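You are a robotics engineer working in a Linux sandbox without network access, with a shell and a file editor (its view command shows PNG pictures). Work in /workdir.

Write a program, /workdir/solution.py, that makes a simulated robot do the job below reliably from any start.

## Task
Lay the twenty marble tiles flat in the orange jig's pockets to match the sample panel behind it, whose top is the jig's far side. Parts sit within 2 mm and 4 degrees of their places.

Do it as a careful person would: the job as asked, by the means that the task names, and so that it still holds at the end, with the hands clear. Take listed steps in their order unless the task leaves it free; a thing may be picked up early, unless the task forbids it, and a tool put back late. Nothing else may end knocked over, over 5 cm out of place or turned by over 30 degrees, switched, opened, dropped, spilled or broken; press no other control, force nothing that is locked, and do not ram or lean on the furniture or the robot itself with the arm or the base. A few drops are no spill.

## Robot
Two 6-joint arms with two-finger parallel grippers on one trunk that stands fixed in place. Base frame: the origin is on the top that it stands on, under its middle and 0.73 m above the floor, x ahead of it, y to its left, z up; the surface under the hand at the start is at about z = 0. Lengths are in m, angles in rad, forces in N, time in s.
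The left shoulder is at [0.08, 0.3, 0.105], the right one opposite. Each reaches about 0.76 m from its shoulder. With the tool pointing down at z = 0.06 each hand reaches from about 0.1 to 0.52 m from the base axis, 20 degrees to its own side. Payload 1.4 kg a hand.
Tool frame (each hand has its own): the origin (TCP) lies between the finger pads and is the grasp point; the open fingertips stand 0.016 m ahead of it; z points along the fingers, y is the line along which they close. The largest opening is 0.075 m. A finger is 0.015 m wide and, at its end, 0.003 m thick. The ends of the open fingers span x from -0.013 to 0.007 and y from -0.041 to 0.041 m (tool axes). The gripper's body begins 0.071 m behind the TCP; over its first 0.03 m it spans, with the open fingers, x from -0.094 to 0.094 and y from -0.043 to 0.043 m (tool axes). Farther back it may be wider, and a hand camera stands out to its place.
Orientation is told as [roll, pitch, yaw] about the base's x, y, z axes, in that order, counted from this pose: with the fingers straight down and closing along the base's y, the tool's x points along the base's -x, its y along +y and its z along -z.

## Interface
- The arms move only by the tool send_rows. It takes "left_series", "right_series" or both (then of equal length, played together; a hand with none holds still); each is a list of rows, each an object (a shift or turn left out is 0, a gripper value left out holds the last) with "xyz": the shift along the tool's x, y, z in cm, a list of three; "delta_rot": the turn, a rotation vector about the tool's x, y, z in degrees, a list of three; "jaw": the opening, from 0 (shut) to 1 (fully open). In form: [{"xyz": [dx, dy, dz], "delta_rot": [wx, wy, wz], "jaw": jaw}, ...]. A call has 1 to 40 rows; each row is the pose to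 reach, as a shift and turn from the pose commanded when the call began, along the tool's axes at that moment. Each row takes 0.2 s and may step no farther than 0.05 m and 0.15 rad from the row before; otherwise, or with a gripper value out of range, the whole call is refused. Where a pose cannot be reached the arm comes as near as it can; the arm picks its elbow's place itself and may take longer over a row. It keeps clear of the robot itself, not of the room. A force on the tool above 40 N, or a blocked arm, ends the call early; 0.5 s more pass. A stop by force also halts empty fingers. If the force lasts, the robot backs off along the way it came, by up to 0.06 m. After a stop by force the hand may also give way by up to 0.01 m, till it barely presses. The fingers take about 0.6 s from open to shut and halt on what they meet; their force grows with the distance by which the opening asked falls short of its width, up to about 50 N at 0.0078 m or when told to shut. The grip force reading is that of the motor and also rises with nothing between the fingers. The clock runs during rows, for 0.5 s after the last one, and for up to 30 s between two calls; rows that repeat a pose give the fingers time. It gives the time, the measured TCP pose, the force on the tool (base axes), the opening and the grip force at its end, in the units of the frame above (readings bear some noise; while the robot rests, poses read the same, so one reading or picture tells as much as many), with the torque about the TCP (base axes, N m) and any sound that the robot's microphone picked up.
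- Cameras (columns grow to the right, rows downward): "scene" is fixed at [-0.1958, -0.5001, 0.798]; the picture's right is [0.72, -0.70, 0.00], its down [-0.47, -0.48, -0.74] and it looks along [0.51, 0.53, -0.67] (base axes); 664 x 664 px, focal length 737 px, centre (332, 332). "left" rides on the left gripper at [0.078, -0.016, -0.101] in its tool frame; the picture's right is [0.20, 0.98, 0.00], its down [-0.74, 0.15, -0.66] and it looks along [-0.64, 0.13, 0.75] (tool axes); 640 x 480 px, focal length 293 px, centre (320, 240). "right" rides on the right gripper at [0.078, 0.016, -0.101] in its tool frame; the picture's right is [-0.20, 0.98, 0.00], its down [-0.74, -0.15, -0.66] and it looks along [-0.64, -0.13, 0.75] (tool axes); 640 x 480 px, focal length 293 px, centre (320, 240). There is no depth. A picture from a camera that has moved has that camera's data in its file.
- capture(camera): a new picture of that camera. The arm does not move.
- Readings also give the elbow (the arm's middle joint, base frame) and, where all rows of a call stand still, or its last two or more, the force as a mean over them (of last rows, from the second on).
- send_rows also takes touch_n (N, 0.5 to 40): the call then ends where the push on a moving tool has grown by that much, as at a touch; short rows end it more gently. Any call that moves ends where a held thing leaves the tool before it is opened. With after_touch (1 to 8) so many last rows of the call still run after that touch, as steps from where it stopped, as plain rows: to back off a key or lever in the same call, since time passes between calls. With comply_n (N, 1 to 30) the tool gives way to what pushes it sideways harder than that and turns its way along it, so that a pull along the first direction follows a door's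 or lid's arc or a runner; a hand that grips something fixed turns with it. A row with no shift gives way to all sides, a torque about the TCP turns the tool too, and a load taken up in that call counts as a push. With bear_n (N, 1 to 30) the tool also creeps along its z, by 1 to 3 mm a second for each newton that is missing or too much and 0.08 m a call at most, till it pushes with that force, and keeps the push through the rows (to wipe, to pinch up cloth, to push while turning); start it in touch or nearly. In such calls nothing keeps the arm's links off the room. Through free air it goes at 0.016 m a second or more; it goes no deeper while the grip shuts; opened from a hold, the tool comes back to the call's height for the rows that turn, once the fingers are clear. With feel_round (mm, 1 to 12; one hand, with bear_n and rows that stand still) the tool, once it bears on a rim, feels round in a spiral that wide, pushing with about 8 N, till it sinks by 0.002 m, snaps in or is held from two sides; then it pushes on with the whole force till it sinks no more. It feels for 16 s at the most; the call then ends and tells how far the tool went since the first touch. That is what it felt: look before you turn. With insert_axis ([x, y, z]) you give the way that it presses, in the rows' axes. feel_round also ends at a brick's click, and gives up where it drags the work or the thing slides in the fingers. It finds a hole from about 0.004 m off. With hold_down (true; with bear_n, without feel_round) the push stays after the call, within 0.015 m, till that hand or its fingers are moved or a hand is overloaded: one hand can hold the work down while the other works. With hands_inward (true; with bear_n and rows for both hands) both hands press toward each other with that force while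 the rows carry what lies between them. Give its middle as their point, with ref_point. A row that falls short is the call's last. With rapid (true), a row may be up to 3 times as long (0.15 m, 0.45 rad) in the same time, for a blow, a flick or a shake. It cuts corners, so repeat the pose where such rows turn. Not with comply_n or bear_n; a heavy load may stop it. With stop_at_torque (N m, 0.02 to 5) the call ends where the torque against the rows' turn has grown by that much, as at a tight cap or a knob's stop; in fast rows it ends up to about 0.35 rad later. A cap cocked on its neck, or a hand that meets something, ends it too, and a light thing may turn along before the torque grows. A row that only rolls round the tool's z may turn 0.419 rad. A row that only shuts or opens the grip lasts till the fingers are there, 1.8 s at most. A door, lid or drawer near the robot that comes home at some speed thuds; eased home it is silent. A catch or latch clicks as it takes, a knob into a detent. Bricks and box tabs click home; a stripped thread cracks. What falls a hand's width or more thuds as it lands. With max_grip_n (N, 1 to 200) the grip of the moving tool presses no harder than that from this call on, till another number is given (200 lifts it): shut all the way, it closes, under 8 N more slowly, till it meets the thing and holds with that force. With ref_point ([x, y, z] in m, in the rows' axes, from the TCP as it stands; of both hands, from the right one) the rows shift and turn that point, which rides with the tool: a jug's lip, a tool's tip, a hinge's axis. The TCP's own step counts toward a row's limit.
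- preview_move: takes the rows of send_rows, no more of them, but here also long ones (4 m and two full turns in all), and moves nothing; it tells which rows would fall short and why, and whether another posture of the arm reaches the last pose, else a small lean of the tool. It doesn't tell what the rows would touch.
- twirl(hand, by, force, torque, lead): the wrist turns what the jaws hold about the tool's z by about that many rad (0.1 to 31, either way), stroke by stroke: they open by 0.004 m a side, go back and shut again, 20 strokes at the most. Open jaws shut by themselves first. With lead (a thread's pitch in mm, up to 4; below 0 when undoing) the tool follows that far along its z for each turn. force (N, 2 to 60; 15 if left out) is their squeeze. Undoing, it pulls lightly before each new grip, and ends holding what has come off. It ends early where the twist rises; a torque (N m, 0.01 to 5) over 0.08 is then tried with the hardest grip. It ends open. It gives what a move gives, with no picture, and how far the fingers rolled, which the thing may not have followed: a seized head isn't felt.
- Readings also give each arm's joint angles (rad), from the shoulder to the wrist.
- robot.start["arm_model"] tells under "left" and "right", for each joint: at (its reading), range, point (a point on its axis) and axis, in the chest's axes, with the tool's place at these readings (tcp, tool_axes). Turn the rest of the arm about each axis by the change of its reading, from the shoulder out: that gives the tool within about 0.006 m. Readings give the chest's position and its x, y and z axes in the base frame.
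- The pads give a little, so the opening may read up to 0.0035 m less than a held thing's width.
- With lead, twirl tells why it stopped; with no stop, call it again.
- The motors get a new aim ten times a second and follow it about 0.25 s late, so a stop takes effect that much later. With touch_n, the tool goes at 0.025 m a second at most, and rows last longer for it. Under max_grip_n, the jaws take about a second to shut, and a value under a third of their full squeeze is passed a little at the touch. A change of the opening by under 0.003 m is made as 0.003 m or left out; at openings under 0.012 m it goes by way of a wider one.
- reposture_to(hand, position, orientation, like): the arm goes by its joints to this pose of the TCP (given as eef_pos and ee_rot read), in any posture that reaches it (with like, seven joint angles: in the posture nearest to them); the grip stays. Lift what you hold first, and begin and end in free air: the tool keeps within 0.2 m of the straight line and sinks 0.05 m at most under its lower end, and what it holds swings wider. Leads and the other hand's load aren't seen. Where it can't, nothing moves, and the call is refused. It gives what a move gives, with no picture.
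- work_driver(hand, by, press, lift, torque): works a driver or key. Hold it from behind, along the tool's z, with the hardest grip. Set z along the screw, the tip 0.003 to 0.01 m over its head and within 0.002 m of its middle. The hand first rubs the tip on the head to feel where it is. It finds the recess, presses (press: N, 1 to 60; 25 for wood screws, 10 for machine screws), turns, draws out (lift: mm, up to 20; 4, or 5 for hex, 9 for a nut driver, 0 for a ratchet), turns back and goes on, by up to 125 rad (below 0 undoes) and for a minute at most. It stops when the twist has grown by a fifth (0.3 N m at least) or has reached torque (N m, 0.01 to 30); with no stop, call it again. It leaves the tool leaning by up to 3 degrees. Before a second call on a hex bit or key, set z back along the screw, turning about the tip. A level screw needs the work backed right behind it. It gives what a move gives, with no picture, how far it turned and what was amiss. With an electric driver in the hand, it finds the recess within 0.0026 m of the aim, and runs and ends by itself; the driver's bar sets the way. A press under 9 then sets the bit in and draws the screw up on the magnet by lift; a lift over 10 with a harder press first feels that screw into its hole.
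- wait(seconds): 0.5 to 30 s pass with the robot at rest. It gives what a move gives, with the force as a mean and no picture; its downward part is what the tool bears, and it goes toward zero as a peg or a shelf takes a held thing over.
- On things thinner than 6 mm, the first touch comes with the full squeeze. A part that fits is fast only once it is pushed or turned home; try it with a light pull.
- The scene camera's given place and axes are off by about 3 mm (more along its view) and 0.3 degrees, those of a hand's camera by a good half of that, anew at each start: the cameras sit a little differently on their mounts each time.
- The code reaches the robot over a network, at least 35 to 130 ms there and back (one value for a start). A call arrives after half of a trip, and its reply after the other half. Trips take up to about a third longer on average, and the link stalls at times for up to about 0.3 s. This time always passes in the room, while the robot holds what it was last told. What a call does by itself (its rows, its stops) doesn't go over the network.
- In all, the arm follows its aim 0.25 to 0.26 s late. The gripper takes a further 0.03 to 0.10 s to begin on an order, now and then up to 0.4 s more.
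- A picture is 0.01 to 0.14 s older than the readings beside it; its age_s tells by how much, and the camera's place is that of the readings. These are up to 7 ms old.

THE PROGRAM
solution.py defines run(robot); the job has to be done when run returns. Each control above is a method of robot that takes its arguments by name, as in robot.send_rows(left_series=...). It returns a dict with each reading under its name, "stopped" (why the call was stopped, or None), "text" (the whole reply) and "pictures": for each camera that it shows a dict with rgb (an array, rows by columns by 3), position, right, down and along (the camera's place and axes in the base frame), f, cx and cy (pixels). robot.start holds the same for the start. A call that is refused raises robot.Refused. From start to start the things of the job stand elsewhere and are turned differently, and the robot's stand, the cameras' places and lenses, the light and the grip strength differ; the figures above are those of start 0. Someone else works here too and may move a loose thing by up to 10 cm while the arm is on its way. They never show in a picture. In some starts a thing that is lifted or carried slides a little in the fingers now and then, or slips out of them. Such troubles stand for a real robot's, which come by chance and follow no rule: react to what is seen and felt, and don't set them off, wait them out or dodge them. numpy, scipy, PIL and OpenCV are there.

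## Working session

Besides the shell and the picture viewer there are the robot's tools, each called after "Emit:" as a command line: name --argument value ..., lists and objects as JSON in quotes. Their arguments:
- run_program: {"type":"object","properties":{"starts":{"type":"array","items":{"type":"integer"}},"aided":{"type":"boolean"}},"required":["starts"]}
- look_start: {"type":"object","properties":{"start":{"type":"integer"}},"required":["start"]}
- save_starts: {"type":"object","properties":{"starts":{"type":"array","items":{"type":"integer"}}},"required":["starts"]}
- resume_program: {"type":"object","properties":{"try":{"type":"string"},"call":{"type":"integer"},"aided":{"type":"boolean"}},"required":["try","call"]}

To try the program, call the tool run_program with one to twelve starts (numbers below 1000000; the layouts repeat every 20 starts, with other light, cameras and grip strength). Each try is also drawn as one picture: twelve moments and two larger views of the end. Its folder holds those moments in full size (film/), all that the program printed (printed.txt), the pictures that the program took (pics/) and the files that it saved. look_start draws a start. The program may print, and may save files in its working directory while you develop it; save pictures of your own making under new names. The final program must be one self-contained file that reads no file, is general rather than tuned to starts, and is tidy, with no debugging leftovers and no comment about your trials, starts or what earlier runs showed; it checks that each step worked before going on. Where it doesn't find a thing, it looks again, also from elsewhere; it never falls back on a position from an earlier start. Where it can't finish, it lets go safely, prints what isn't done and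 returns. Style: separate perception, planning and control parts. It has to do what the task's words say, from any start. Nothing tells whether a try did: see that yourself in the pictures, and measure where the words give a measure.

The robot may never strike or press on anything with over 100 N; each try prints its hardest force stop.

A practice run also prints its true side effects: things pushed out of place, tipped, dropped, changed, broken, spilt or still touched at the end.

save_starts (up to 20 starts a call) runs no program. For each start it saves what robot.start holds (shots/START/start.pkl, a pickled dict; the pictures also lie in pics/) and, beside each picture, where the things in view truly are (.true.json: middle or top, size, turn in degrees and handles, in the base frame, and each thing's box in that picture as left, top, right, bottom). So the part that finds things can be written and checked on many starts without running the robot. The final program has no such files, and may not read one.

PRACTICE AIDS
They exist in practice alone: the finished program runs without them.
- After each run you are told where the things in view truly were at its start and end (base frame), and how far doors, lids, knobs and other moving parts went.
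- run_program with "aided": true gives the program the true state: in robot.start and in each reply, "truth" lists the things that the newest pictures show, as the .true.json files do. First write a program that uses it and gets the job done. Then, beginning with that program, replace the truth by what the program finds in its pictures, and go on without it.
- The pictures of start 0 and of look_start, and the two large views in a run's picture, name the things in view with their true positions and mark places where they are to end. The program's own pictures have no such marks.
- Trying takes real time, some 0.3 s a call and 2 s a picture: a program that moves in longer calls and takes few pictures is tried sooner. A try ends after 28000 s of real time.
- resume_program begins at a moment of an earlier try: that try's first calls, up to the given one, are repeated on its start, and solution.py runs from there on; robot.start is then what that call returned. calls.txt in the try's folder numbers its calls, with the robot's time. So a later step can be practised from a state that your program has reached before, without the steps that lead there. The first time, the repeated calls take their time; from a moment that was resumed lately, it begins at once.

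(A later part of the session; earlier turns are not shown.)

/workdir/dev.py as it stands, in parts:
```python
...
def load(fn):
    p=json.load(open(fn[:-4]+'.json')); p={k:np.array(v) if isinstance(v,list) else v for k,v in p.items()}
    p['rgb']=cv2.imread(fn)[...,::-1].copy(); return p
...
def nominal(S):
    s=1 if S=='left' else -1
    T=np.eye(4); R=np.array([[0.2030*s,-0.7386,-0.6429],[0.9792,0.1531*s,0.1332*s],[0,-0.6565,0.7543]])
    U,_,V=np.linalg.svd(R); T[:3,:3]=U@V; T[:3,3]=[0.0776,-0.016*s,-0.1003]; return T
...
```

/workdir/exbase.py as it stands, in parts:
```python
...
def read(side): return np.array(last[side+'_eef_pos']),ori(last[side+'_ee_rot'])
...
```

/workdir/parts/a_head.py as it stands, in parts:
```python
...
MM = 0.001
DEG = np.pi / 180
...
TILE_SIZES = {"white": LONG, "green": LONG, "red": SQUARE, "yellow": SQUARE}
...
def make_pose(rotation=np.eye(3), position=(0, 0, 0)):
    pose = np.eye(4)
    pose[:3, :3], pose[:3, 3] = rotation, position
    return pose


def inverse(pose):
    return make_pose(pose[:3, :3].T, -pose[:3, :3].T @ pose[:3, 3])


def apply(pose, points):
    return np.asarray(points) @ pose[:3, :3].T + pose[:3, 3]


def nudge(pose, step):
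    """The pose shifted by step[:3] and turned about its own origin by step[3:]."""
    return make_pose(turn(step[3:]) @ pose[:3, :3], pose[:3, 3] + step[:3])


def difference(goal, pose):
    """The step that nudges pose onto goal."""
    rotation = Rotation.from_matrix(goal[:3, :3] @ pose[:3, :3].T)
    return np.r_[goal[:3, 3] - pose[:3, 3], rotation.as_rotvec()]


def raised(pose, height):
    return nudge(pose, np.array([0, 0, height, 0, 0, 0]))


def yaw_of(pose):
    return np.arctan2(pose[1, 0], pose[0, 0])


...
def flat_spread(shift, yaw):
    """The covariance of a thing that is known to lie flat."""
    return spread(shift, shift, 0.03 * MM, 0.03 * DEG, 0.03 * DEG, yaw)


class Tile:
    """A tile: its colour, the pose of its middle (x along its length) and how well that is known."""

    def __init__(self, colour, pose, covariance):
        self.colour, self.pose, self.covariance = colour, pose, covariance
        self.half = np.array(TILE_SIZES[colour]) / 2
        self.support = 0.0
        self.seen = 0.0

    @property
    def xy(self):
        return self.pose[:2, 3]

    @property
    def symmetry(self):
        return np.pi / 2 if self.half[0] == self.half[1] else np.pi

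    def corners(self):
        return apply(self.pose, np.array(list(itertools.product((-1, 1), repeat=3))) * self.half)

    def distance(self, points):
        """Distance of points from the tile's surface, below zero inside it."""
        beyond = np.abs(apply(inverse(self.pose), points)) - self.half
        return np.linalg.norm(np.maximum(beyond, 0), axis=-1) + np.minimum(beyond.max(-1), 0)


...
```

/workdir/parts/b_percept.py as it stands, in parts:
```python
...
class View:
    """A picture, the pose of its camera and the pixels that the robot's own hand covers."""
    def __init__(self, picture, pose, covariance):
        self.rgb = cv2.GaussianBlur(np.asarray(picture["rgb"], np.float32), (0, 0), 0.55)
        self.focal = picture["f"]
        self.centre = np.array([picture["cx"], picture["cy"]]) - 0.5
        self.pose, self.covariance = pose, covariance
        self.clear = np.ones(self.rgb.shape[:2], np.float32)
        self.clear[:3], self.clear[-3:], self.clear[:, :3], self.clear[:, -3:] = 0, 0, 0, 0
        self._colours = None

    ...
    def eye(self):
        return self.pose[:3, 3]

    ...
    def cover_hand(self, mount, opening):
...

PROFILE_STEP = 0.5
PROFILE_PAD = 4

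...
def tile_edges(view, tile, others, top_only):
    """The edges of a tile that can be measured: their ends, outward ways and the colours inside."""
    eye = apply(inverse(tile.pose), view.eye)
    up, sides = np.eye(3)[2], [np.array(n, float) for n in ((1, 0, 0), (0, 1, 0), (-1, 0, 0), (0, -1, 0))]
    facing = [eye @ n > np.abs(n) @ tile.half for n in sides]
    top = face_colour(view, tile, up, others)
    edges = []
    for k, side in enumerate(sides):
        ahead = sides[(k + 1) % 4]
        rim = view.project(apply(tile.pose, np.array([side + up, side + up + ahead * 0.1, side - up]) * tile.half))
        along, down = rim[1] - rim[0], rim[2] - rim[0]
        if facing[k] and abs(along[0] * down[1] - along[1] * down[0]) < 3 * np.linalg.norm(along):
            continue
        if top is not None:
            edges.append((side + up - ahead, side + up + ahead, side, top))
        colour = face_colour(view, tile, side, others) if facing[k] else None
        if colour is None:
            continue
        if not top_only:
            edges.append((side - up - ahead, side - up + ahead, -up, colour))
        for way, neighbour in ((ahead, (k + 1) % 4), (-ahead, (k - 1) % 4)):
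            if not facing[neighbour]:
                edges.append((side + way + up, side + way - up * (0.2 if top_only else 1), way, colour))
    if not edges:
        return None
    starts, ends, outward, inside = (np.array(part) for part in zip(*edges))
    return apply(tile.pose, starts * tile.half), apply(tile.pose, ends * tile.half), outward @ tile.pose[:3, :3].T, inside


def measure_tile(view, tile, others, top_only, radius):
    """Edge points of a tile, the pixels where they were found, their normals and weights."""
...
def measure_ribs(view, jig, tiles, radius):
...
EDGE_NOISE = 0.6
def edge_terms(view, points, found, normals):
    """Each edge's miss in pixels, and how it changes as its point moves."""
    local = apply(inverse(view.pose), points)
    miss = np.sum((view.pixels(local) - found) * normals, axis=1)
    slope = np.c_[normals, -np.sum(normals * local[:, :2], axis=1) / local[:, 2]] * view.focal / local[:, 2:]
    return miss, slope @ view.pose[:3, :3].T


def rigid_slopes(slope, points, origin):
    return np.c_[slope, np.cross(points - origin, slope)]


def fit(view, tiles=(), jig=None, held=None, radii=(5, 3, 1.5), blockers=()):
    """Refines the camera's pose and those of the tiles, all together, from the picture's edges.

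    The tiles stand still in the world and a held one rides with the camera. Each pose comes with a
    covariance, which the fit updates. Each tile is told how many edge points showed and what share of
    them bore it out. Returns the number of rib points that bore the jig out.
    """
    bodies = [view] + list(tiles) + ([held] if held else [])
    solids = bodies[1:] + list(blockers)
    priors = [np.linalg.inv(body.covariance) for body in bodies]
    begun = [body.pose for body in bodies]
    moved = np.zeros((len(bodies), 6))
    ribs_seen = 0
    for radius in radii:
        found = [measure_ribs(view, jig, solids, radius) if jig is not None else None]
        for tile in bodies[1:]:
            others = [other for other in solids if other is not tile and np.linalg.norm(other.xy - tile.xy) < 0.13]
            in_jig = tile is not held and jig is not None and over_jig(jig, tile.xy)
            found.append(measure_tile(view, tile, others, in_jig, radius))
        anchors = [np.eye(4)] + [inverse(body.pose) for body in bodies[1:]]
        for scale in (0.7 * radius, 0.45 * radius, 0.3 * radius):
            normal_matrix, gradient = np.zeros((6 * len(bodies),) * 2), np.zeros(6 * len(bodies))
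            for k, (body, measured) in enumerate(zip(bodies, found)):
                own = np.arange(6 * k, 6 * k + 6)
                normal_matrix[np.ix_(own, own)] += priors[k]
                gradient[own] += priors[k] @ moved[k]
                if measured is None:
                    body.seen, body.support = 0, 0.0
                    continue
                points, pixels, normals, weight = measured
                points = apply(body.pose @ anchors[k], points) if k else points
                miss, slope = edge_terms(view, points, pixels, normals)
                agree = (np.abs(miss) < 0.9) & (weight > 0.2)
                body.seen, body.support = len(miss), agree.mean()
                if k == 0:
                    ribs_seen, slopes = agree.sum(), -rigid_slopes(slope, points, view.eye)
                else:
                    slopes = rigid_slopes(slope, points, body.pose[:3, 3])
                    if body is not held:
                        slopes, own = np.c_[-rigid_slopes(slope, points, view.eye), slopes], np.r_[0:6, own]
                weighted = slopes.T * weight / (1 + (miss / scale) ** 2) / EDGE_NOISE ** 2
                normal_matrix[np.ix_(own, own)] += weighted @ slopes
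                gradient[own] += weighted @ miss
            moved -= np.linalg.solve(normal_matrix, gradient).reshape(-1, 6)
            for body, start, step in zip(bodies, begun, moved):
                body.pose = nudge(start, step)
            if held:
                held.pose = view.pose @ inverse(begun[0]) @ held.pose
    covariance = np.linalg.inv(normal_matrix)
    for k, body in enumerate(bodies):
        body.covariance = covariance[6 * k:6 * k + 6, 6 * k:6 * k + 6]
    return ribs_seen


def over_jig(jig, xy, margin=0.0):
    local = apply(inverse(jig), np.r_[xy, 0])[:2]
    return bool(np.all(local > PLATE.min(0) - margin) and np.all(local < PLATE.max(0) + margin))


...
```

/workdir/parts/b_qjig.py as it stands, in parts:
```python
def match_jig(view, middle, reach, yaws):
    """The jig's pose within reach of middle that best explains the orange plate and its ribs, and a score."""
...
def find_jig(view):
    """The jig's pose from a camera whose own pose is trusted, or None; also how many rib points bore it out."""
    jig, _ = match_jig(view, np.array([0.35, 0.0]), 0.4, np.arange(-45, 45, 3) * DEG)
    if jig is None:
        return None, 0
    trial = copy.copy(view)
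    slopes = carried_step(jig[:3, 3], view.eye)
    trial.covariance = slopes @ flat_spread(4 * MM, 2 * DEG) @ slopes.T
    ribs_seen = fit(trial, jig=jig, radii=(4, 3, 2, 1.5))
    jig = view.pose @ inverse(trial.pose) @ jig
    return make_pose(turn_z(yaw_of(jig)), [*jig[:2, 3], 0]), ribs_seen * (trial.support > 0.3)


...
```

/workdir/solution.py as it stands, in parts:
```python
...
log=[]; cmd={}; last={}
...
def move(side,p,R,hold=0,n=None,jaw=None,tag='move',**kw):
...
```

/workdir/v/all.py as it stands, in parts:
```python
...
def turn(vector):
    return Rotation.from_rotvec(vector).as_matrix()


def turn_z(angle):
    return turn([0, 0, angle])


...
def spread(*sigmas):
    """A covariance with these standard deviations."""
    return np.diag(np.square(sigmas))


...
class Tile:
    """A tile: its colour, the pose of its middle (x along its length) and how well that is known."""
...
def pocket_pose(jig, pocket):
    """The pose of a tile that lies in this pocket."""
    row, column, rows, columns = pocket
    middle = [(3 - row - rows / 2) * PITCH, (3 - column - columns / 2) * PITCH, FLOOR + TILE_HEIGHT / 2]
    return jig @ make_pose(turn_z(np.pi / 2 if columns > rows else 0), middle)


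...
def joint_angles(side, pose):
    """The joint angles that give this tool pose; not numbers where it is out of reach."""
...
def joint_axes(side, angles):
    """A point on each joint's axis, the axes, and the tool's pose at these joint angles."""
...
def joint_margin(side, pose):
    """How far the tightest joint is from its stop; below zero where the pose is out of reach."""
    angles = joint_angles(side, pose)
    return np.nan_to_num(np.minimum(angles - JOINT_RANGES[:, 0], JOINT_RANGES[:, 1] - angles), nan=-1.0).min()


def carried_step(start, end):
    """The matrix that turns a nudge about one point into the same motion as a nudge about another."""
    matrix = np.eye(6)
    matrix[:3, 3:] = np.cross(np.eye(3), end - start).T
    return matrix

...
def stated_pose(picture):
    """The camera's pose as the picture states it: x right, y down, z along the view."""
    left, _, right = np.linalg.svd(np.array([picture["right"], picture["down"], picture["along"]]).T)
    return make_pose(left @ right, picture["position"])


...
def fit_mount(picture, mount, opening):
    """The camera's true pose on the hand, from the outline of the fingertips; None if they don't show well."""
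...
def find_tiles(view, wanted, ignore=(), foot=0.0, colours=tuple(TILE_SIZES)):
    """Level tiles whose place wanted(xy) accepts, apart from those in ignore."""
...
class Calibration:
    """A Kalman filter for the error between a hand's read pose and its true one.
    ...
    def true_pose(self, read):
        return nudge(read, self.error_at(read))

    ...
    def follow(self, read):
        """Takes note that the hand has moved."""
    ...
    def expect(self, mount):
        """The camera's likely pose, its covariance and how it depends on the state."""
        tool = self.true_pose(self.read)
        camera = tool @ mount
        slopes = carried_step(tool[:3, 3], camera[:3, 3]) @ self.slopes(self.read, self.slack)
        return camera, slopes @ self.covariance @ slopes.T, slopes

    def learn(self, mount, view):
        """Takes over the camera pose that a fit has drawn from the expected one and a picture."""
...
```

View /workdir/v/a.png

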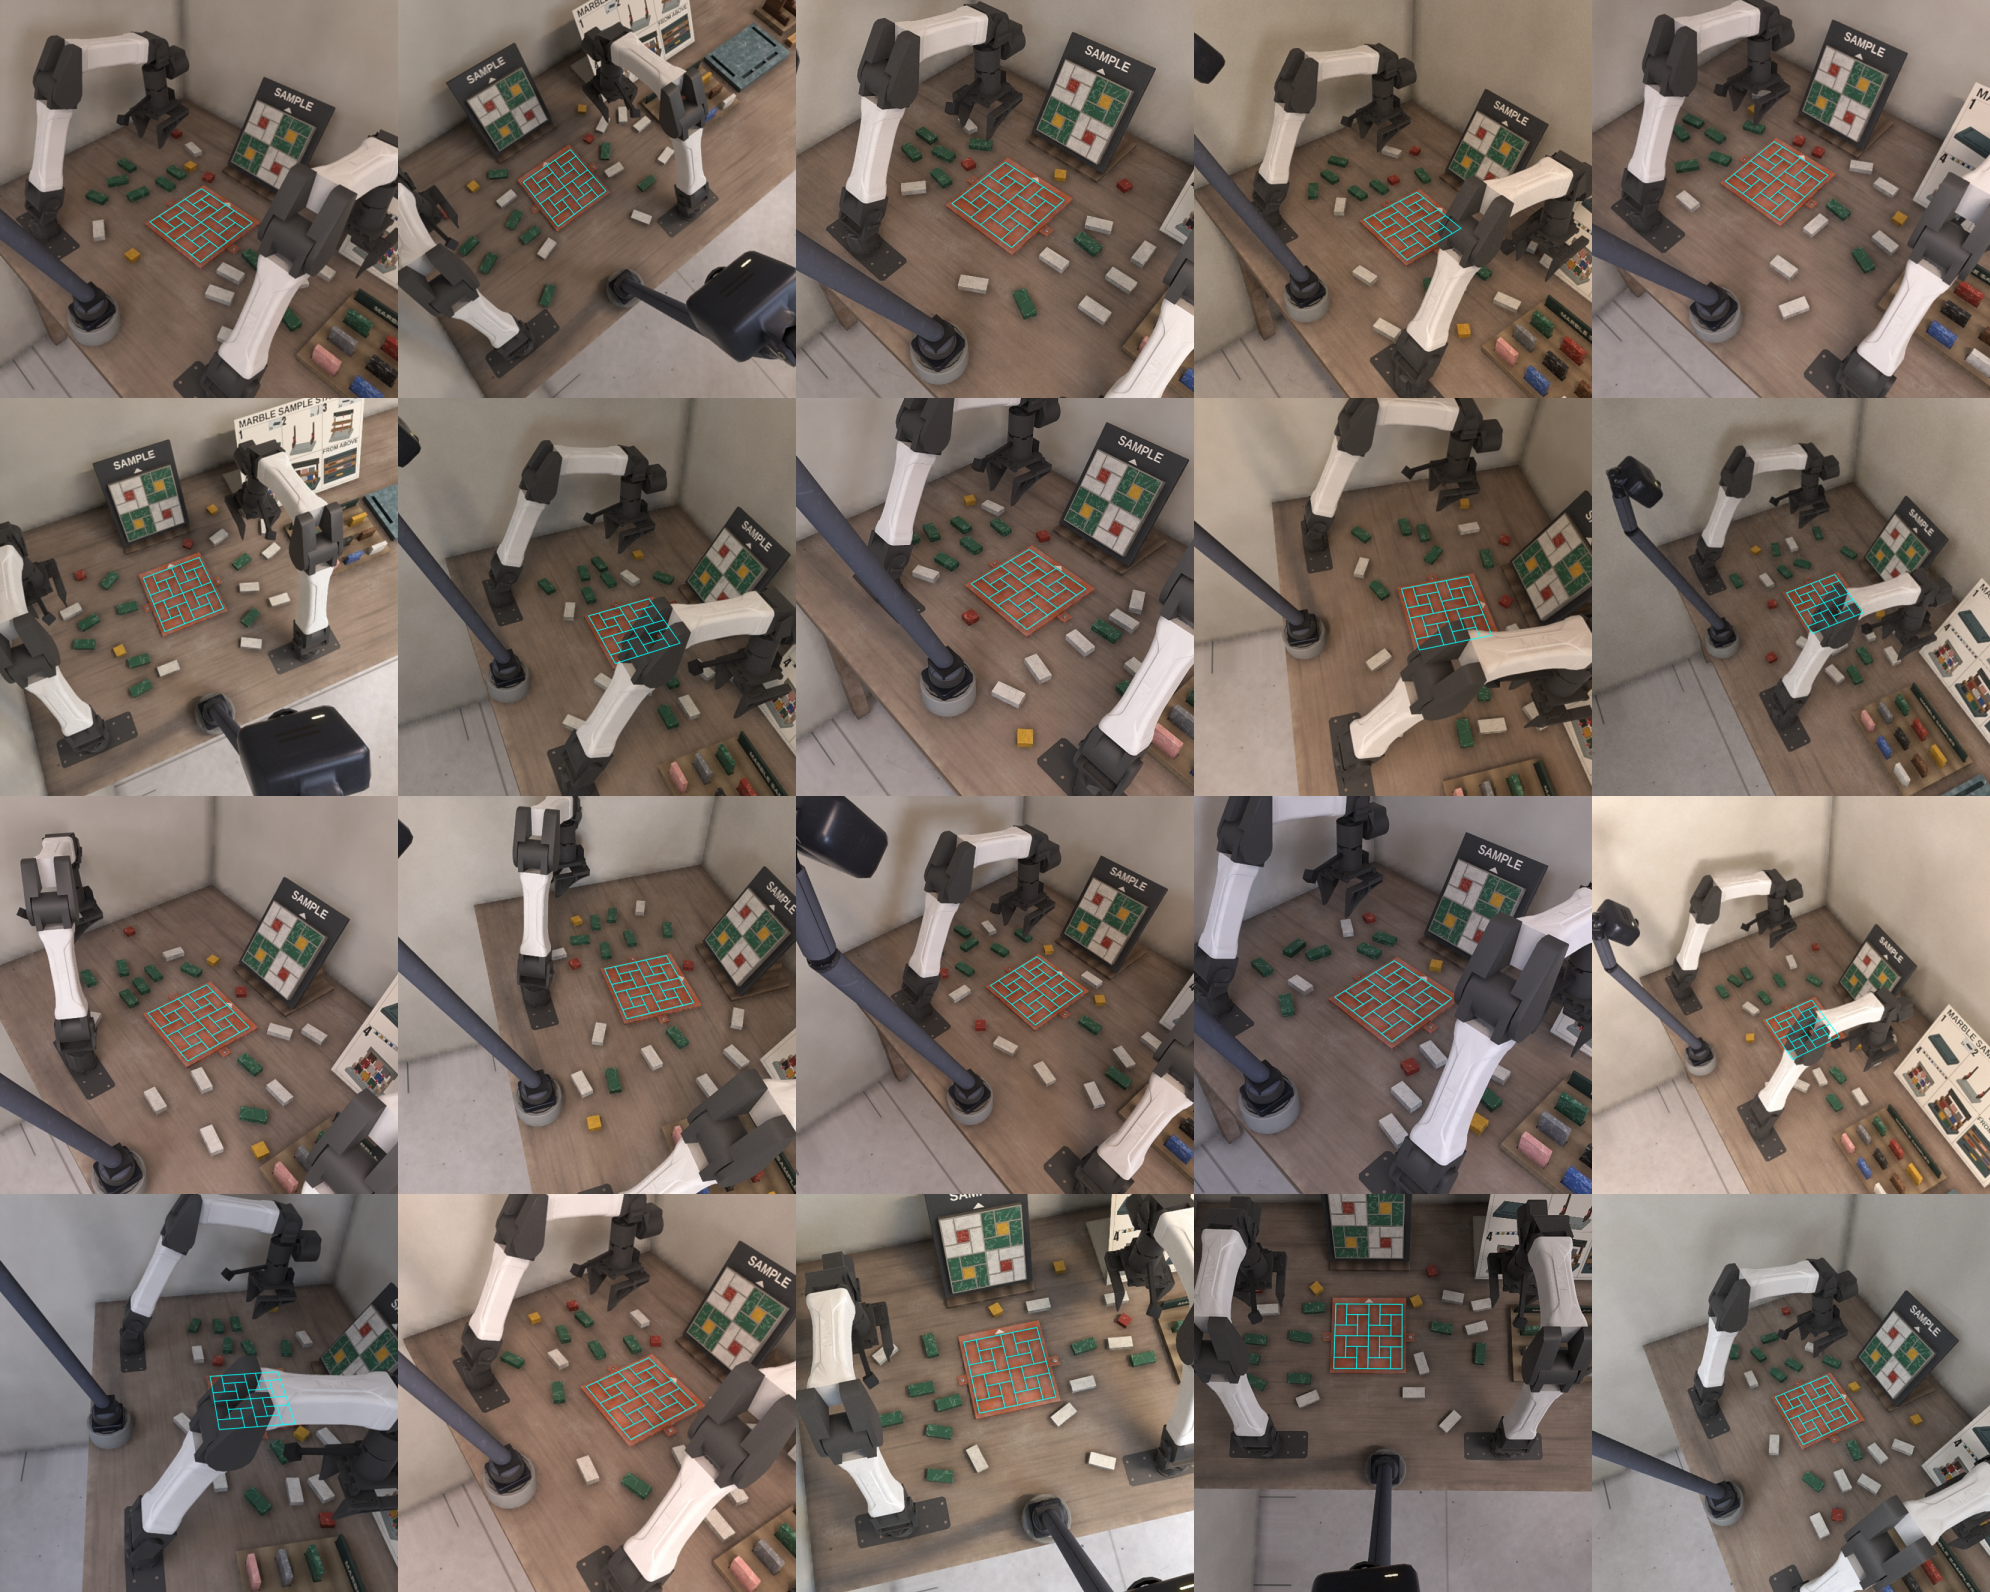

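```bash
cd /workdir && python3 - <<'E'
import re
s=open('parts/a_head.py').read()
old=s[s.index('class Tile:'):s.index('    @property\n    def xy')]
new='''class Tile:
    """A tile: its colour, the pose of its middle (x along its length) and how well that is known."""

    def __init__(self, colour, pose, covariance):
        self.colour, self.pose, self.covariance = colour, pose, covariance
        self.prior = pose, covariance
        self.half = np.array(TILE_SIZES[colour]) / 2
        self.match, self.support, self.seen = 0.0, 0.0, 0

'''
s=s.replace(old,new)
open('parts/a_head.py','w').write(s)
s=open('parts/b_percept.py').read()
s=s.replace('''        self.pose, self.covariance = pose, covariance
        self.clear =''','''        self.pose, self.covariance = pose, covariance
        self.prior = pose, covariance
        self.support, self.seen = 0.0, 0
        self.clear =''')
s=s.replace('''    return apply(tile.pose, starts * tile.half), apply(tile.pose, ends * tile.half), outward @ tile.pose[:3, :3].T, inside''',
'''    half = tile.half - BEVEL
    return apply(tile.pose, starts * half), apply(tile.pose, ends * half), outward @ tile.pose[:3, :3].T, inside''')
s=s.replace('''PROFILE_STEP = 0.5
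''','''BEVEL = np.array([0.27, 0.27, 0.4]) * MM
PROFILE_STEP = 0.5
''')
old=s[s.index('def fit(view'):s.index('def over_jig')]
new='''def fit(view, tiles=(), jig=None, held=None, radii=(5, 3, 1.5), blockers=()):
    """Refines the camera's pose and those of the tiles, all together, from the picture's edges.

    The tiles stand still in the world and a held one rides with the camera. Each starts from its pose
    and is drawn toward its prior. Each is told its new covariance, how many edge points of it showed
    and what share of them bore it out; the view is told the same of the jig's ribs.
    """
    bodies = [view] + list(tiles) + ([held] if held else [])
    solids = bodies[1:] + list(blockers)
    begun, stiffness = [body.prior[0] for body in bodies], [np.linalg.inv(body.prior[1]) for body in bodies]
    moved = np.array([difference(body.pose, start) for body, start in zip(bodies, begun)])
    if held:
        moved[-1] = difference(begun[0] @ inverse(view.pose) @ held.pose, begun[-1])
    for radius in radii:
        found = [measure_ribs(view, jig, solids, radius) if jig is not None else None]
        for tile in bodies[1:]:
            others = [other for other in solids if other is not tile and np.linalg.norm(other.xy - tile.xy) < 0.13]
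            in_jig = tile is not held and jig is not None and over_jig(jig, tile.xy)
            found.append(measure_tile(view, tile, others, in_jig, radius))
        anchors = [np.eye(4)] + [inverse(body.pose) for body in bodies[1:]]
        for scale in (0.7 * radius, 0.45 * radius, 0.3 * radius):
            normal_matrix, gradient = np.zeros((6 * len(bodies),) * 2), np.zeros(6 * len(bodies))
            for k, (body, measured) in enumerate(zip(bodies, found)):
                own = np.arange(6 * k, 6 * k + 6)
                normal_matrix[np.ix_(own, own)] += stiffness[k]
                gradient[own] += stiffness[k] @ moved[k]
                if measured is None:
                    body.seen, body.support = 0, 0.0
                    continue
                points, pixels, normals, weight = measured
                points = apply(body.pose @ anchors[k], points) if k else points
                miss, slope = edge_terms(view, points, pixels, normals)
                body.seen, body.support = len(miss), np.mean((np.abs(miss) < 0.9) & (weight > 0.2))
                if k == 0:
                    slopes = -rigid_slopes(slope, points, view.eye)
                else:
                    slopes = rigid_slopes(slope, points, body.pose[:3, 3])
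                    if body is not held:
                        slopes, own = np.c_[-rigid_slopes(slope, points, view.eye), slopes], np.r_[0:6, own]
                weighted = slopes.T * weight / (1 + (miss / scale) ** 2) / EDGE_NOISE ** 2
                normal_matrix[np.ix_(own, own)] += weighted @ slopes
                gradient[own] += weighted @ miss
            moved -= np.linalg.solve(normal_matrix, gradient).reshape(-1, 6)
            for body, start, step in zip(bodies, begun, moved):
                body.pose = nudge(start, step)
            if held:
                held.pose = view.pose @ inverse(begun[0]) @ held.pose
    covariance = np.linalg.inv(normal_matrix)
    for k, body in enumerate(bodies):
        body.covariance = covariance[6 * k:6 * k + 6, 6 * k:6 * k + 6]


'''
s=s.replace(old,new)
open('parts/b_percept.py','w').write(s)
s=open('parts/b_qjig.py').read()
s=s.replace('''    trial.covariance = slopes @ flat_spread(4 * MM, 2 * DEG) @ slopes.T
    ribs_seen = fit(trial, jig=jig, radii=(4, 3, 2, 1.5))''','''    trial.prior = view.pose, slopes @ flat_spread(4 * MM, 2 * DEG) @ slopes.T
    fit(trial, jig=jig, radii=(4, 3, 2, 1.5))''').replace('ribs_seen * (trial.support > 0.3)','trial.support * (trial.seen > 20)').replace('also how many rib points bore it out','also the share of its ribs that showed')
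open('parts/b_qjig.py','w').write(s)
E
cat > t8.py <<'E'
from dev import *
F=pickle.load(open('v/fit004b.pkl','rb'))
jig=make_pose(position=[.357,-.004,0]); rng=np.random.default_rng(0)
def align(view,jig):
    found,sc=match_jig(view,jig[:2,3],0.05,yaw_of(jig)+np.arange(-9,10,3)*DEG)
    view.pose=jig@inverse(found)@view.pose
    fit(view,jig=jig,radii=(14,10,6,3,1.5))
for fn,T0,T in F[::2]:
    T=raised(T,.005); read=T@inverse(nominal('left'))
    cal=Calibration('left',read); cam,C,_=cal.expect(nominal('left'))
    e=np.linalg.cholesky(C)@rng.normal(size=6)
    v=View(load(fn),nudge(T,e),C); v.cover_hand(nominal('left'),.075)
    t0=time.process_time(); align(v,jig)
    print(fn[-12:-9],e[:3]*1000,np.degrees(e[3:]),'->',difference(v.pose,T)*1000,round(v.support,2),v.seen,round(time.process_time()-t0,2))
E
python3 t8.py
```

```text
007 [ 1.57 -1.26  7.64] [-0.91 -1.86  0.71] -> [-0.01  0.   -0.   -0.   -0.04 -0.02] 0.96 386 0.11
013 [16.22 12.64 -8.72] [-0.82 -1.17  1.16] -> [-0.    0.01 -0.   -0.04 -0.02 -0.01] 0.98 387 0.08
018 [-28.95  -6.4  -14.8 ] [ 1.36  1.32 -3.26] -> [  7.46  -9.05  -9.48  82.69 -12.33 -11.11] 0.23 405 0.08
022 [ 5.13 12.29 -2.02] [ 2.81 -0.36  1.29] -> [-0.   -0.    0.    0.03 -0.02  0.  ] 0.98 395 0.09
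026 [11.25  2.63 -8.87] [-0.6  -0.83  1.11] -> [-0.01  0.   -0.   -0.02 -0.03 -0.  ] 0.99 393 0.09
031 [-12.56  -4.07  -1.86] [ 1.31  1.28 -0.23] -> [ 0.   -0.    0.    0.01  0.01  0.01] 0.99 396 0.09
035 [-8.13 -2.55  9.28] [ 1.35 -2.45  2.2 ] -> [-0.   -0.01 -0.    0.05 -0.03  0.02] 0.98 399 0.09
040 [16.75 10.92  2.83] [-0.88  2.    5.52] -> [ 0.01  0.01 -0.   -0.04  0.05 -0.03] 0.94 402 0.09
044 [22.42 17.56  3.67] [-2.25 -1.28  3.04] -> [ 0.01  0.01 -0.   -0.04  0.04 -0.02] 0.95 398 0.09
048 [-16.04   2.25   4.73] [ 1.15 -1.59 -2.72] -> [-0.01 -0.   -0.    0.02 -0.03 -0.  ] 0.97 398 0.09
053 [ -5.43 -13.68  21.05] [-3.88 -1.85 -1.09] -> [  -0.21   34.02   16.75 -243.3     9.51   -7.14] 0.26 359 0.09
057 [19.66 17.18  6.85] [-4.14 -1.75  2.71] -> [-0.    0.   -0.   -0.04 -0.01  0.  ] 0.98 401 0.09
062 [12.45 -5.27 21.77] [-5.45 -4.76  2.38] -> [  -3.47   33.35   14.06 -238.35  -16.74   -9.81] 0.21 359 0.08
066 [ 0.61 22.31  1.08] [-0.07 -0.25 -2.04] -> [ 0.    0.01 -0.   -0.03  0.   -0.01] 0.97 401 0.09
070 [-15.87   4.91   6.36] [ 2.   -0.6   2.07] -> [-0.01 -0.   -0.    0.01 -0.03 -0.  ] 0.97 400 0.09
075 [-3.57 16.99 -5.96] [0.53 1.62 1.8 ] -> [ 0.    0.   -0.   -0.01 -0.01  0.01] 0.98 399 0.09
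079 [  2.01  -6.23 -15.58] [-0.62  1.61  1.91] -> [ 53.01   3.71   4.95 -27.66 169.09  -3.12] 0.24 402 0.09
084 [ -2.04 -12.18  10.86] [-3.88 -3.29  0.55] -> [-0.    0.   -0.   -0.01 -0.03  0.  ] 0.98 391 0.08
088 [-28.     0.5   -7.13] [ 2.02  2.01 -1.88] -> [-0.   -0.   -0.   -0.   -0.02  0.  ] 0.98 387 0.08
092 [ 8.63 -7.24 17.15] [-1.65 -0.47  3.2 ] -> [ 0.   -0.01  0.    0.03  0.03  0.01] 0.98 388 0.08
097 [ 9.79 10.68  0.53] [-2.11 -0.95 -0.86] -> [ 0.    0.01 -0.   -0.05  0.   -0.02] 0.98 382 0.08
101 [-17.69   0.46  -6.82] [-0.14 -0.85 -1.32] -> [-0.01  0.   -0.01 -0.03 -0.06 -0.  ] 0.99 385 0.08
106 [ 4.46 15.26 -0.79] [2.32 3.55 3.21] -> [ 0.   -0.    0.    0.01  0.03  0.  ] 0.98 388 0.08
110 [-29.45   9.71   3.15] [ 1.73  2.43 -1.42] -> [-0.    0.   -0.    0.   -0.    0.01] 0.97 393 0.08
114 [  3.98  -3.45 -22.25] [2.3  0.23 2.2 ] -> [ 29.   -16.69 -25.18 192.11  -5.78 -16.68] 0.18 409 0.09
120 [-3.35  0.36 -9.39] [ 0.26  0.99 -3.31] -> [-0.    0.   -0.   -0.01 -0.01 -0.01] 0.99 410 0.08
128 [  3.71  -1.4  -11.1 ] [-2.2   0.95  0.2 ] -> [ 20.47   9.32 -24.76  -3.53 -61.34  -2.8 ] 0.41 340 0.08
135 [-5.86 -3.76 20.26] [-1.99 -2.33 -3.35] -> [ -62.57    8.71   -0.49  -57.07 -197.49   52.8 ] 0.21 289 0.08
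143 [20.32 13.42 12.42] [-1.46 -0.11  2.71] -> [ 0.    0.    0.   -0.01  0.03 -0.  ] 0.98 397 0.08
150 [  7.06  -1.9  -12.29] [ 2.89 -2.08 -0.5 ] -> [ -3.38 -51.35  -9.81  67.08 -46.25 128.62] 0.18 374 0.09
157 [ -2.36 -11.84   6.85] [-1.9  -1.87  0.62] -> [-0.   -0.   -0.    0.01 -0.02  0.01] 0.99 308 0.08
164 [-5.26 16.23  2.49] [-0.06 -2.82 -1.51] -> [-0.02  0.   -0.02 -0.08 -0.14  0.05] 0.98 256 0.08
171 [12.31  0.72 -2.41] [ 2.71 -2.2  -1.04] -> [-0.   -0.    0.    0.03 -0.01  0.  ] 0.99 335 0.08
178 [-5.86  6.74 -8.57] [ 0.89 -1.75  1.05] -> [-0.    0.   -0.01 -0.01 -0.06  0.01] 0.99 356 0.08
185 [ 9.02 -4.3   2.34] [-3.34 -2.14  2.98] -> [-0.    0.   -0.   -0.02 -0.    0.01] 0.98 379 0.08
192 [  1.73  26.05 -11.37] [3.48 1.75 1.55] -> [ 0.01  0.02 -0.01 -0.08 -0.02 -0.17] 0.96 384 0.08
199 [-0.09 -6.3  -8.02] [ 5.39  1.25 -4.11] -> [ 19.59 -20.84  -0.23 154.31  56.37  17.73] 0.2 365 0.08
206 [-7.26  7.09 -6.05] [ 3.85  3.58 -0.22] -> [  0.07 -30.    -0.02  -0.08   0.41  -0.04] 0.62 400 0.08
212 [ -5.28 -12.28  -7.7 ] [-2.63  2.12  2.57] -> [-0.    0.01 -0.   -0.04 -0.02  0.01] 0.98 386 0.07
219 [-14.1  -14.5  -16.94] [ 0.02 -4.05 -3.87] -> [-0.03  0.01 -0.03 -0.05 -0.19 -0.02] 0.98 286 0.08
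226 [15.09 -2.4   9.19] [-2.82  1.09  1.19] -> [ 0.01  0.    0.01  0.    0.09 -0.04] 0.98 340 0.08
232 [-4.17 30.16 -3.36] [-0.54  1.49  2.39] -> [ 0.01  0.02 -0.02 -0.12  0.04 -0.01] 0.99 265 0.08
239 [11.97 -9.56  9.92] [-0.2  -3.19 -0.45] -> [-0.   -0.    0.    0.03 -0.01 -0.  ] 0.98 361 0.08
```

```bash
cd /workdir && cat >> parts/b_qjig.py <<'E'


def align_with_jig(view, jig, laid):
    """Moves a camera whose pose is only roughly known to where the jig's ribs fit; False if they never do."""
    expected, covariance = view.prior
    starts = np.random.default_rng(0).multivariate_normal(np.zeros(6), covariance / 2, 15)
    for step in [np.zeros(6), *starts]:
        view.pose = nudge(expected, step)
        found, _ = match_jig(view, jig[:2, 3], 0.05, yaw_of(jig) + np.arange(-9, 10, 3) * DEG)
        if found is not None:
            view.pose = jig @ inverse(found) @ view.pose
            fit(view, jig=jig, radii=(14, 10, 6, 3, 1.5), blockers=laid)
            if view.support > 0.8 and view.seen > 80:
                return True
    view.pose, view.covariance = view.prior
    return False
E
cat > parts/f_control.py <<'E'

# ======================================================================================
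# Control
# ======================================================================================

GRIP_FORCE = 20


def read_pose(reply, side):
    return make_pose(Rotation.from_euler("xyz", reply[side + "_ee_rot"]).as_matrix() @ TOOL_DOWN, reply[side + "_eef_pos"])


class Hand:
    """One arm with its gripper and camera. Poses given to it are true ones, not read ones."""

    def __init__(self, robot, side):
        self.robot, self.side = robot, side
        self.calibration = Calibration(side, read_pose(robot.start, side))
        self.note(robot.start)
        picture = robot.start["pictures"][side]
        self.stated_mount = inverse(self.read) @ stated_pose(picture)
        self.mount, self.mount_quality = fit_mount(picture, self.stated_mount, self.opening)
        self.load = None

    def note(self, reply):
        self.read, self.opening = read_pose(reply, self.side), reply[self.side + "_gripper_width"]
        self.stopped = reply["stopped"]
        self.calibration.follow(self.read)

    @property
    def pose(self):
        return self.calibration.true_pose(self.read)

    def send(self, reads, opening=None, **options):
        """Plays these read poses as rows, in one call."""
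        rows = []
        for pose in reads:
            local = inverse(self.read) @ pose
            rows.append({"xyz": (local[:3, 3] * 100).tolist(),
                         "delta_rot": Rotation.from_matrix(local[:3, :3]).as_rotvec(degrees=True).tolist()})
            if opening is not None:
                rows[-1]["jaw"] = float(np.clip(opening / MAX_OPENING, 0, 1))
        self.note(self.robot.send_rows(**{self.side + "_series": rows}, **options))
        return not self.stopped

    def shift(self, goal, speed=0.012, **options):
        """A short straight move."""
        step = difference(self.calibration.read_pose(goal), self.read)
        count = int(np.ceil(max(np.linalg.norm(step[:3]) / speed, np.linalg.norm(step[3:]) / 0.08, 1)))
        return self.send([nudge(self.read, step * (k + 1) / count) for k in range(count)], **options)

    def set_opening(self, opening):
        self.send([self.read], opening, max_grip_n=GRIP_FORCE)

    def look(self):
        """A picture from the hand's camera, with the pose that the calibration expects of it."""
        picture = self.robot.capture(camera=self.side)["pictures"][self.side]
        self.read = stated_pose(picture) @ inverse(self.stated_mount)
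        self.calibration.follow(self.read)
        view = View(picture, *self.calibration.expect(self.mount)[:2])
        view.cover_hand(self.mount, self.opening)
        return view
E
cat > parts/z_dev.py <<'E'


# ---- development only
import pickle, time as _time
class Recorder:
    def __init__(self, robot):
        self._r = robot; self.start = robot.start; self.Refused = robot.Refused; self.log = []; self.n = 0; self.truth = None; self.t = 0
    def __getattr__(self, name):
        f = getattr(self._r, name)
        def call(**kw):
            self.n += 1
            try: r = f(**kw)
            except self.Refused as e:
                self.log.append((name, kw, ('refused', str(e)))); raise
            k = dict(r); k.pop('text', None) if name != 'preview_move' and not r.get('stopped') else 0
            if 'truth' in r: self.truth = r['truth']
            if 'time' in r: self.t = r['time']
            if r.get('pictures'): k['pictures'] = {c: {a: b for a, b in p.items() if a != 'rgb'} for c, p in r['pictures'].items()}
            self.log.append((name, kw, k)); return r
        return call
    def save(self, **more):
        pickle.dump(dict(start=self.start, log=self.log, **more), open('log.pkl', 'wb'))
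np.set_printoptions(precision=2, suppress=True, linewidth=200)
E
cat > ex1.py <<'E'
def grasp_of(k,depth,tilt=0):
    R=turn_z(k*np.pi/2)@turn([0,tilt,0])@TOOL_DOWN
    return make_pose(R,np.array([0,0,TILE_HEIGHT/2-depth+5.8*MM*abs(np.sin(tilt))])-R@[0,0,TIP])
def go(h,goal,opening=None):
    a,b=joint_angles(h.side,h.read),joint_angles(h.side,h.calibration.read_pose(goal))
    P=[joint_axes(h.side,a+(b-a)*t)[2] for t in np.linspace(0,1,41)]
    L=max(sum(np.linalg.norm(difference(p,q)[:3]) for p,q in zip(P,P[1:]))/.03,sum(np.linalg.norm(difference(p,q)[3:]) for p,q in zip(P,P[1:]))/.12)
    n=int(L)+2
    rows=[]
    for t in np.arange(1,n+1)/n:
        p=joint_axes(h.side,a+(b-a)*t)[2]; p[2,3]=h.read[2,3]+(P[-1][2,3]-h.read[2,3])*t; rows.append(p)
    h.send(rows+rows[-1:],opening)
    print('  go err',difference(goal,h.pose)*1000,h.stopped or '')
def study(h,jig,loose,laid):
    v=h.look(); held=None
    if h.load is not None:
        held=Tile(h.load[0],h.pose@h.load[1],spread(*[2*MM]*3,*[3*DEG]*3))
    for t in laid: t.prior=t.pose,t.covariance+flat_spread(.1*MM,.1*DEG)
    fresh=find_tiles(v,lambda xy:0<xy[0]<.55 and abs(xy[1])<.4 and not over_jig(jig,xy) and np.linalg.norm(xy-h.pose[:2,3])<.2,ignore=laid+([held] if held else []))
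    fresh=[t for t in fresh if t.match>.7]
    for t in fresh:
        c=[o for o in loose if o.colour==t.colour and np.linalg.norm(o.xy-t.xy)<.015]
        t.old=c[0] if c else None
        if c:
            o=c[0]; t.pose=t.pose@make_pose(turn_z(round((yaw_of(o.pose)-yaw_of(t.pose))/t.symmetry)*t.symmetry))
            t.prior=o.pose,o.covariance+flat_spread(.5*MM,.5*DEG)
    fit(v,fresh+laid,jig,held,radii=(6,4,2,1.5))
    inn=carried_step(v.eye,h.read[:3,3])@difference(v.pose,v.prior[0])
    h.calibration.learn(h.mount,v)
    for t in fresh:
        if t.support>.7:
            if t.old: t.old.pose,t.old.covariance=t.pose,t.covariance
            else: loose.append(t)
    s=' look#%d innov %s ribs %d %.2f tiles %s'%(h.robot.n,inn*1000,v.seen,v.support,[round(float(t.support),2) for t in fresh+laid if t.seen])
    if held:
        new=inverse(h.pose)@held.pose; s+=' held %d %.2f moved %s sd %s'%(held.seen,held.support,difference(new,h.load[1])*1000,np.sqrt(np.diag(held.covariance))*1000); h.load=held.colour,new
    print(s); STATE.append((h.robot.n,v.pose,h.pose,h.load,h.opening,[(t.colour,t.pose) for t in laid]))
    return v
STATE=[]
def settle(h,goal_of,point,tol,ztol,n=12):
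    for i in range(n):
        e=carried_step(h.pose[:3,3],apply(h.pose,point))@difference(goal_of,h.pose)
        if max(abs(e[0]),abs(e[1]))+.02*abs(e[5])<tol and abs(e[2])<ztol: break
        h.shift(nudge(h.pose,difference(goal_of,h.pose)*(1 if i==0 else .8)),speed=.005)
    e=carried_step(h.pose[:3,3],apply(h.pose,point))@difference(goal_of,h.pose)
    print('  settle',i,e*1000,h.stopped or ''); return i
def body(robot):
    v=View(robot.start['pictures']['scene'],stated_pose(robot.start['pictures']['scene']),spread(*[1e-6]*6))
    jig,_=find_jig(v); print(jig)
    loose=[t for t in find_tiles(v,lambda xy:0<xy[0]<.55 and abs(xy[1])<.4 and not over_jig(jig,xy)) if t.match>.8]
    for t in loose:
        fit(v,[t],radii=(3,2)); t.covariance=flat_spread(2*MM,2*DEG)
    h=Hand(robot,'left'); laid=[]; robot.extra=dict(jig=jig,mount=h.mount,state=STATE)
    for p,yaw in(([.3,.06,.09],-.5),([.33,.07,.07],-1.5)):
        go(h,make_pose(turn_z(yaw)@TOOL_DOWN,p)); v=h.look(); print(align_with_jig(v,jig,[]),v.support,v.seen,difference(v.pose,v.prior[0])*1000); h.calibration.learn(h.mount,v)
    for xy,pk,along,depth,off in(((.306,.15),0,0,5,0),((.352,.205),3,1,5,0),((.243,.183),10,1,4,0),((.165,.113),11,0,3,0),((.145,.2),13,1,6,1.2),((.297,.29),12,0,8,0)):
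        print('=====',xy,pk,along,depth,off)
        t=min(loose,key=lambda t:np.linalg.norm(t.xy-xy))
        k=min((along,along+2),key=lambda k:abs(joint_angles('left',t.pose@grasp_of(k,0))[5])); g=grasp_of(k,depth*MM)
        w=2*t.half[1-along]
        go(h,raised(t.pose@g,.03),w+.016); study(h,jig,loose,laid)
        h.shift(raised(t.pose@g,.008)); 
        settle(h,t.pose@g,np.zeros(3),1.5*MM,.7*MM); study(h,jig,loose,laid)
        if settle(h,t.pose@g,np.zeros(3),1.5*MM,.7*MM): study(h,jig,loose,laid)
        before=h.pose; h.set_opening(0); print('  closed',h.opening,robot.log[-1][2]['left_gripper_force'],difference(h.pose,before)*1000)
        h.load=t.colour,inverse(before)@t.pose; h.load[1][1,3]=0; loose.remove(t)
        study(h,jig,loose,laid)
        h.shift(raised(h.pose,.04),speed=.008); study(h,jig,loose,laid); print('  lifted',h.opening,h.load[1][:3,3]*1000)
        place=min((pocket_pose(jig,POCKETS[pk])@make_pose(turn_z(a)) for a in(0,np.pi)),key=lambda p:-joint_margin('left',raised(p,.02)@g)+abs(joint_angles('left',p@g)[5]))
        place=nudge(place,np.array([off*MM,0,0,0,0,0]))
        go(h,raised(place,.03)@inverse(h.load[1])); study(h,jig,loose,laid)
        h.shift(raised(place,.019)@inverse(h.load[1]))
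        settle(h,raised(place,.019)@inverse(h.load[1]),h.load[1][:3,3],1*MM,2*MM)
        z=max(depth+1,7)*MM
        h.shift(raised(place,z+.002)@inverse(h.load[1]),speed=.004)
        for i in range(5):
            if not settle(h,raised(place,z)@inverse(h.load[1]),h.load[1][:3,3],.55*MM,1*MM) and i: break
            study(h,jig,loose,laid)
        before=h.pose; h.set_opening(w+.005); print('  opened',h.opening,difference(h.pose,before)*1000)
        n=Tile(t.colour,place,spread(1*MM,1*MM,2*MM,4*DEG,4*DEG,2*DEG)); h.load=None; laid.append(n)
        study(h,jig,loose,laid); print('  LAID',difference(n.pose,pocket_pose(jig,POCKETS[pk]))[:5]*1000,n.support)
        h.shift(raised(h.pose,.03),speed=.008,opening=.075); n.covariance=spread(1*MM,1*MM,2*MM,4*DEG,4*DEG,2*DEG)
        study(h,jig,loose,laid); print('  LAID',difference(n.pose,pocket_pose(jig,POCKETS[pk]))[:5]*1000,n.support,'t',robot.t)
        print('  truth',[(x['centre'],x['yaw'],x['tilt'],x['foot_top_z']) for x in robot.truth or [] if x['centre'][2]>.011])
    go(h,make_pose(TOOL_DOWN,[.3,.2,.08]))
    h.send([nudge(h.read,np.array([.03*k,0,0,0,0,0])) for k in range(1,12)]); print('far',h.read[:3,3],robot.log[-1][2])
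    h.send([nudge(h.read,np.array([-.02*k,0,0,0,0,0])) for k in range(1,3)]); print('back 4cm',h.read[:3,3],robot.log[-1][2])
def run(robot):
    robot=Recorder(robot); robot.extra={}
    try: body(robot)
    finally: robot.save(**robot.extra)
E
cat parts/[a-z]_*.py ex1.py > solution.py; python3 -c "import solution"
```

```text
(no output)
```

Emit:
run_program --starts '[17]' --aided true

```text
start 17: the program ran to its end; ended at 750 s after 681 calls; force stops 6, the hardest at 42 N; side effects: none; picture: runs/006_start17/film.png
truly, at the start (base frame, m): white marble tile middle [0.214, -0.097, 0.008], turned -64.0 degrees; white marble tile middle [0.357, -0.275, 0.008], turned -98.0 degrees; green marble tile middle [0.289, 0.292, 0.008], turned -89.0 degrees; green marble tile middle [0.306, -0.316, 0.008], turned -90.0 degrees; red marble square middle [0.303, 0.361, 0.008], turned -20.0 degrees; white marble tile middle [0.158, 0.116, 0.008], turned -164.0 degrees; yellow marble square middle [0.589, -0.186, 0.008], turned 89.0 degrees; green marble tile middle [0.236, 0.187, 0.008], turned 69.0 degrees; white marble tile middle [0.093, -0.153, 0.008], turned -117.0 degrees; green marble tile middle [0.138, 0.203, 0.008], turned -107.0 degrees; green marble tile middle [0.345, 0.208, 0.008], turned -90.0 degrees; green marble tile middle [0.367, -0.189, 0.008], turned -83.0 degrees; white marble tile middle [0.276, -0.16, 0.008], turned -89.0 degrees; white marble tile middle [0.473, -0.3, 0.008], turned -91.0 degrees; yellow marble square middle [0.506, -0.003, 0.008], turned 18.0 degrees; green marble tile middle [0.299, 0.153, 0.008], turned -85.0 degrees
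truly, at the end (base frame, m): white marble tile middle [0.214, -0.097, 0.008], turned -64.0 degrees; white marble tile middle [0.357, -0.275, 0.008], turned -98.0 degrees; green marble tile middle [0.289, 0.292, 0.008], turned -89.0 degrees; green marble tile middle [0.306, -0.316, 0.008], turned -90.0 degrees; red marble square middle [0.303, 0.361, 0.008], turned -20.0 degrees; white marble tile middle [0.158, 0.116, 0.008], turned -164.0 degrees; yellow marble square middle [0.589, -0.186, 0.008], turned 89.0 degrees; green marble tile middle [0.236, 0.187, 0.008], turned 69.0 degrees; white marble tile middle [0.093, -0.153, 0.008], turned -117.0 degrees; green marble tile middle [0.138, 0.203, 0.008], turned -107.0 degrees; green marble tile middle [0.345, 0.208, 0.008], turned -90.0 degrees; green marble tile middle [0.367, -0.189, 0.008], turned -83.0 degrees; white marble tile middle [0.276, -0.16, 0.008], turned -89.0 degrees; white marble tile middle [0.473, -0.3, 0.008], turned -91.0 degrees; yellow marble square middle [0.506, -0.003, 0.008], turned 18.0 degrees; green marble tile middle [0.299, 0.153, 0.008], turned -85.0 degrees
.0, 0.0, 0.0], [0.0, 1.0, 0.0], [0.0, 0.0, 1.0]], 'stops so far': '9, the hardest at 42 N', 'truth': [{'name': 'white marble tile', 'centre': [0.214, -0.097, 0.008], 'size': [0.057, 0.027, 0.015], 'yaw': -64.0, 'tilt': 0, 'foot_top_z': [0.0, 0.015]}, {'name': 'white marble tile', 'centre': [0.357, -0.275, 0.008], 'size': [0.057, 0.027, 0.015], 'yaw': -98.0, 'tilt': 0, 'foot_top_z': [0.0, 0.015]}, {'name': 'green marble tile', 'centre': [0.289, 0.292, 0.008], 'size': [0.057, 0.027, 0.015], 'yaw': -89.0, 'tilt': 0, 'foot_top_z': [0.0, 0.015]}, {'name': 'green marble tile', 'centre': [0.306, -0.316, 0.008], 'size': [0.057, 0.027,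 0.015], 'yaw': -90.0, 'tilt': 0, 'foot_top_z': [0.0, 0.015]}, {'name': 'white marble tile', 'centre': [0.158, 0.116, 0.008], 'size': [0.057, 0.027, 0.015], 'yaw': -164.0, 'tilt': 0, 'foot_top_z': [0.0, 0.015]}, {'name': 'yellow marble square', 'centre': [0.589, -0.186, 0.008], 'size': [0.027, 0.027, 0.015], 'yaw': 89.0, 'tilt': 0, 'foot_top_z': [0.0, 0.015]}, {'name': 'green marble tile', 'centre': [0.236, 0.187, 0.008], 'size': [0.057, 0.027, 0.015], 'yaw': 69.0, 'tilt': 0, 'foot_top_z': [0.0, 0.015]}, {'name': 'white marble tile', 'centre': [0.093, -0.153, 0.008], 'size': [0.057, 0.027, 0.015], 'yaw': -117.0, 'tilt': 0, 'foot_top_z': [0.0, 0.015]}, {'name': 'green marble tile', 'centre': [0.138, 0.203, 0.008], 'size': [0.057, 0.027, 0.015], 'yaw': -107.0, 'tilt': 0, 'foot_top_z': [0.0, 0.015]}, {'name': 'green marble tile', 'centre': [0.345, 0.208, 0.008], 'size': [0.057, 0.027, 0.015], 'yaw': -90.0, 'tilt': 0, 'foot_top_z': [0.0, 0.015]}, {'name': 'green marble tile', 'centre': [0.367, -0.189, 0.008], 'size': [0.057, 0.027, 0.015], 'yaw': -83.0, 'tilt': 0, 'foot_top_z': [0.0, 0.015]}, {'name': 'white marble tile', 'centre': [0.276, -0.16, 0.008], 'size': [0.057, 0.027, 0.015], 'yaw': -89.0, 'tilt': 0, 'foot_top_z': [0.0, 0.015]}, {'name': 'white marble tile', 'centre': [0.473, -0.3, 0.008], 'size': [0.057, 0.027, 0.015], 'yaw': -91.0, 'tilt': 0, 'foot_top_z': [0.0, 0.015]}, {'name': 'yellow marble square', 'centre': [0.506, -0.003, 0.008], 'size': [0.027, 0.027, 0.015], 'yaw': 18.0, 'tilt': 0, 'foot_top_z': [0.0, 0.015]}, {'name': 'green marble tile', 'centre': [0.299, 0.153, 0.008], 'size': [0.057, 0.027, 0.015], 'yaw': -85.0, 'tilt': 0, 'foot_top_z': [0.0, 0.015]}, {'name': 'red marble square', 'centre': [0.411, -0.303, 0.008], 'size': [0.027, 0.027, 0.015], 'yaw':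 -50.0, 'tilt': 0, 'foot_top_z': [0.0, 0.015]}], 'pictures': {}}
```

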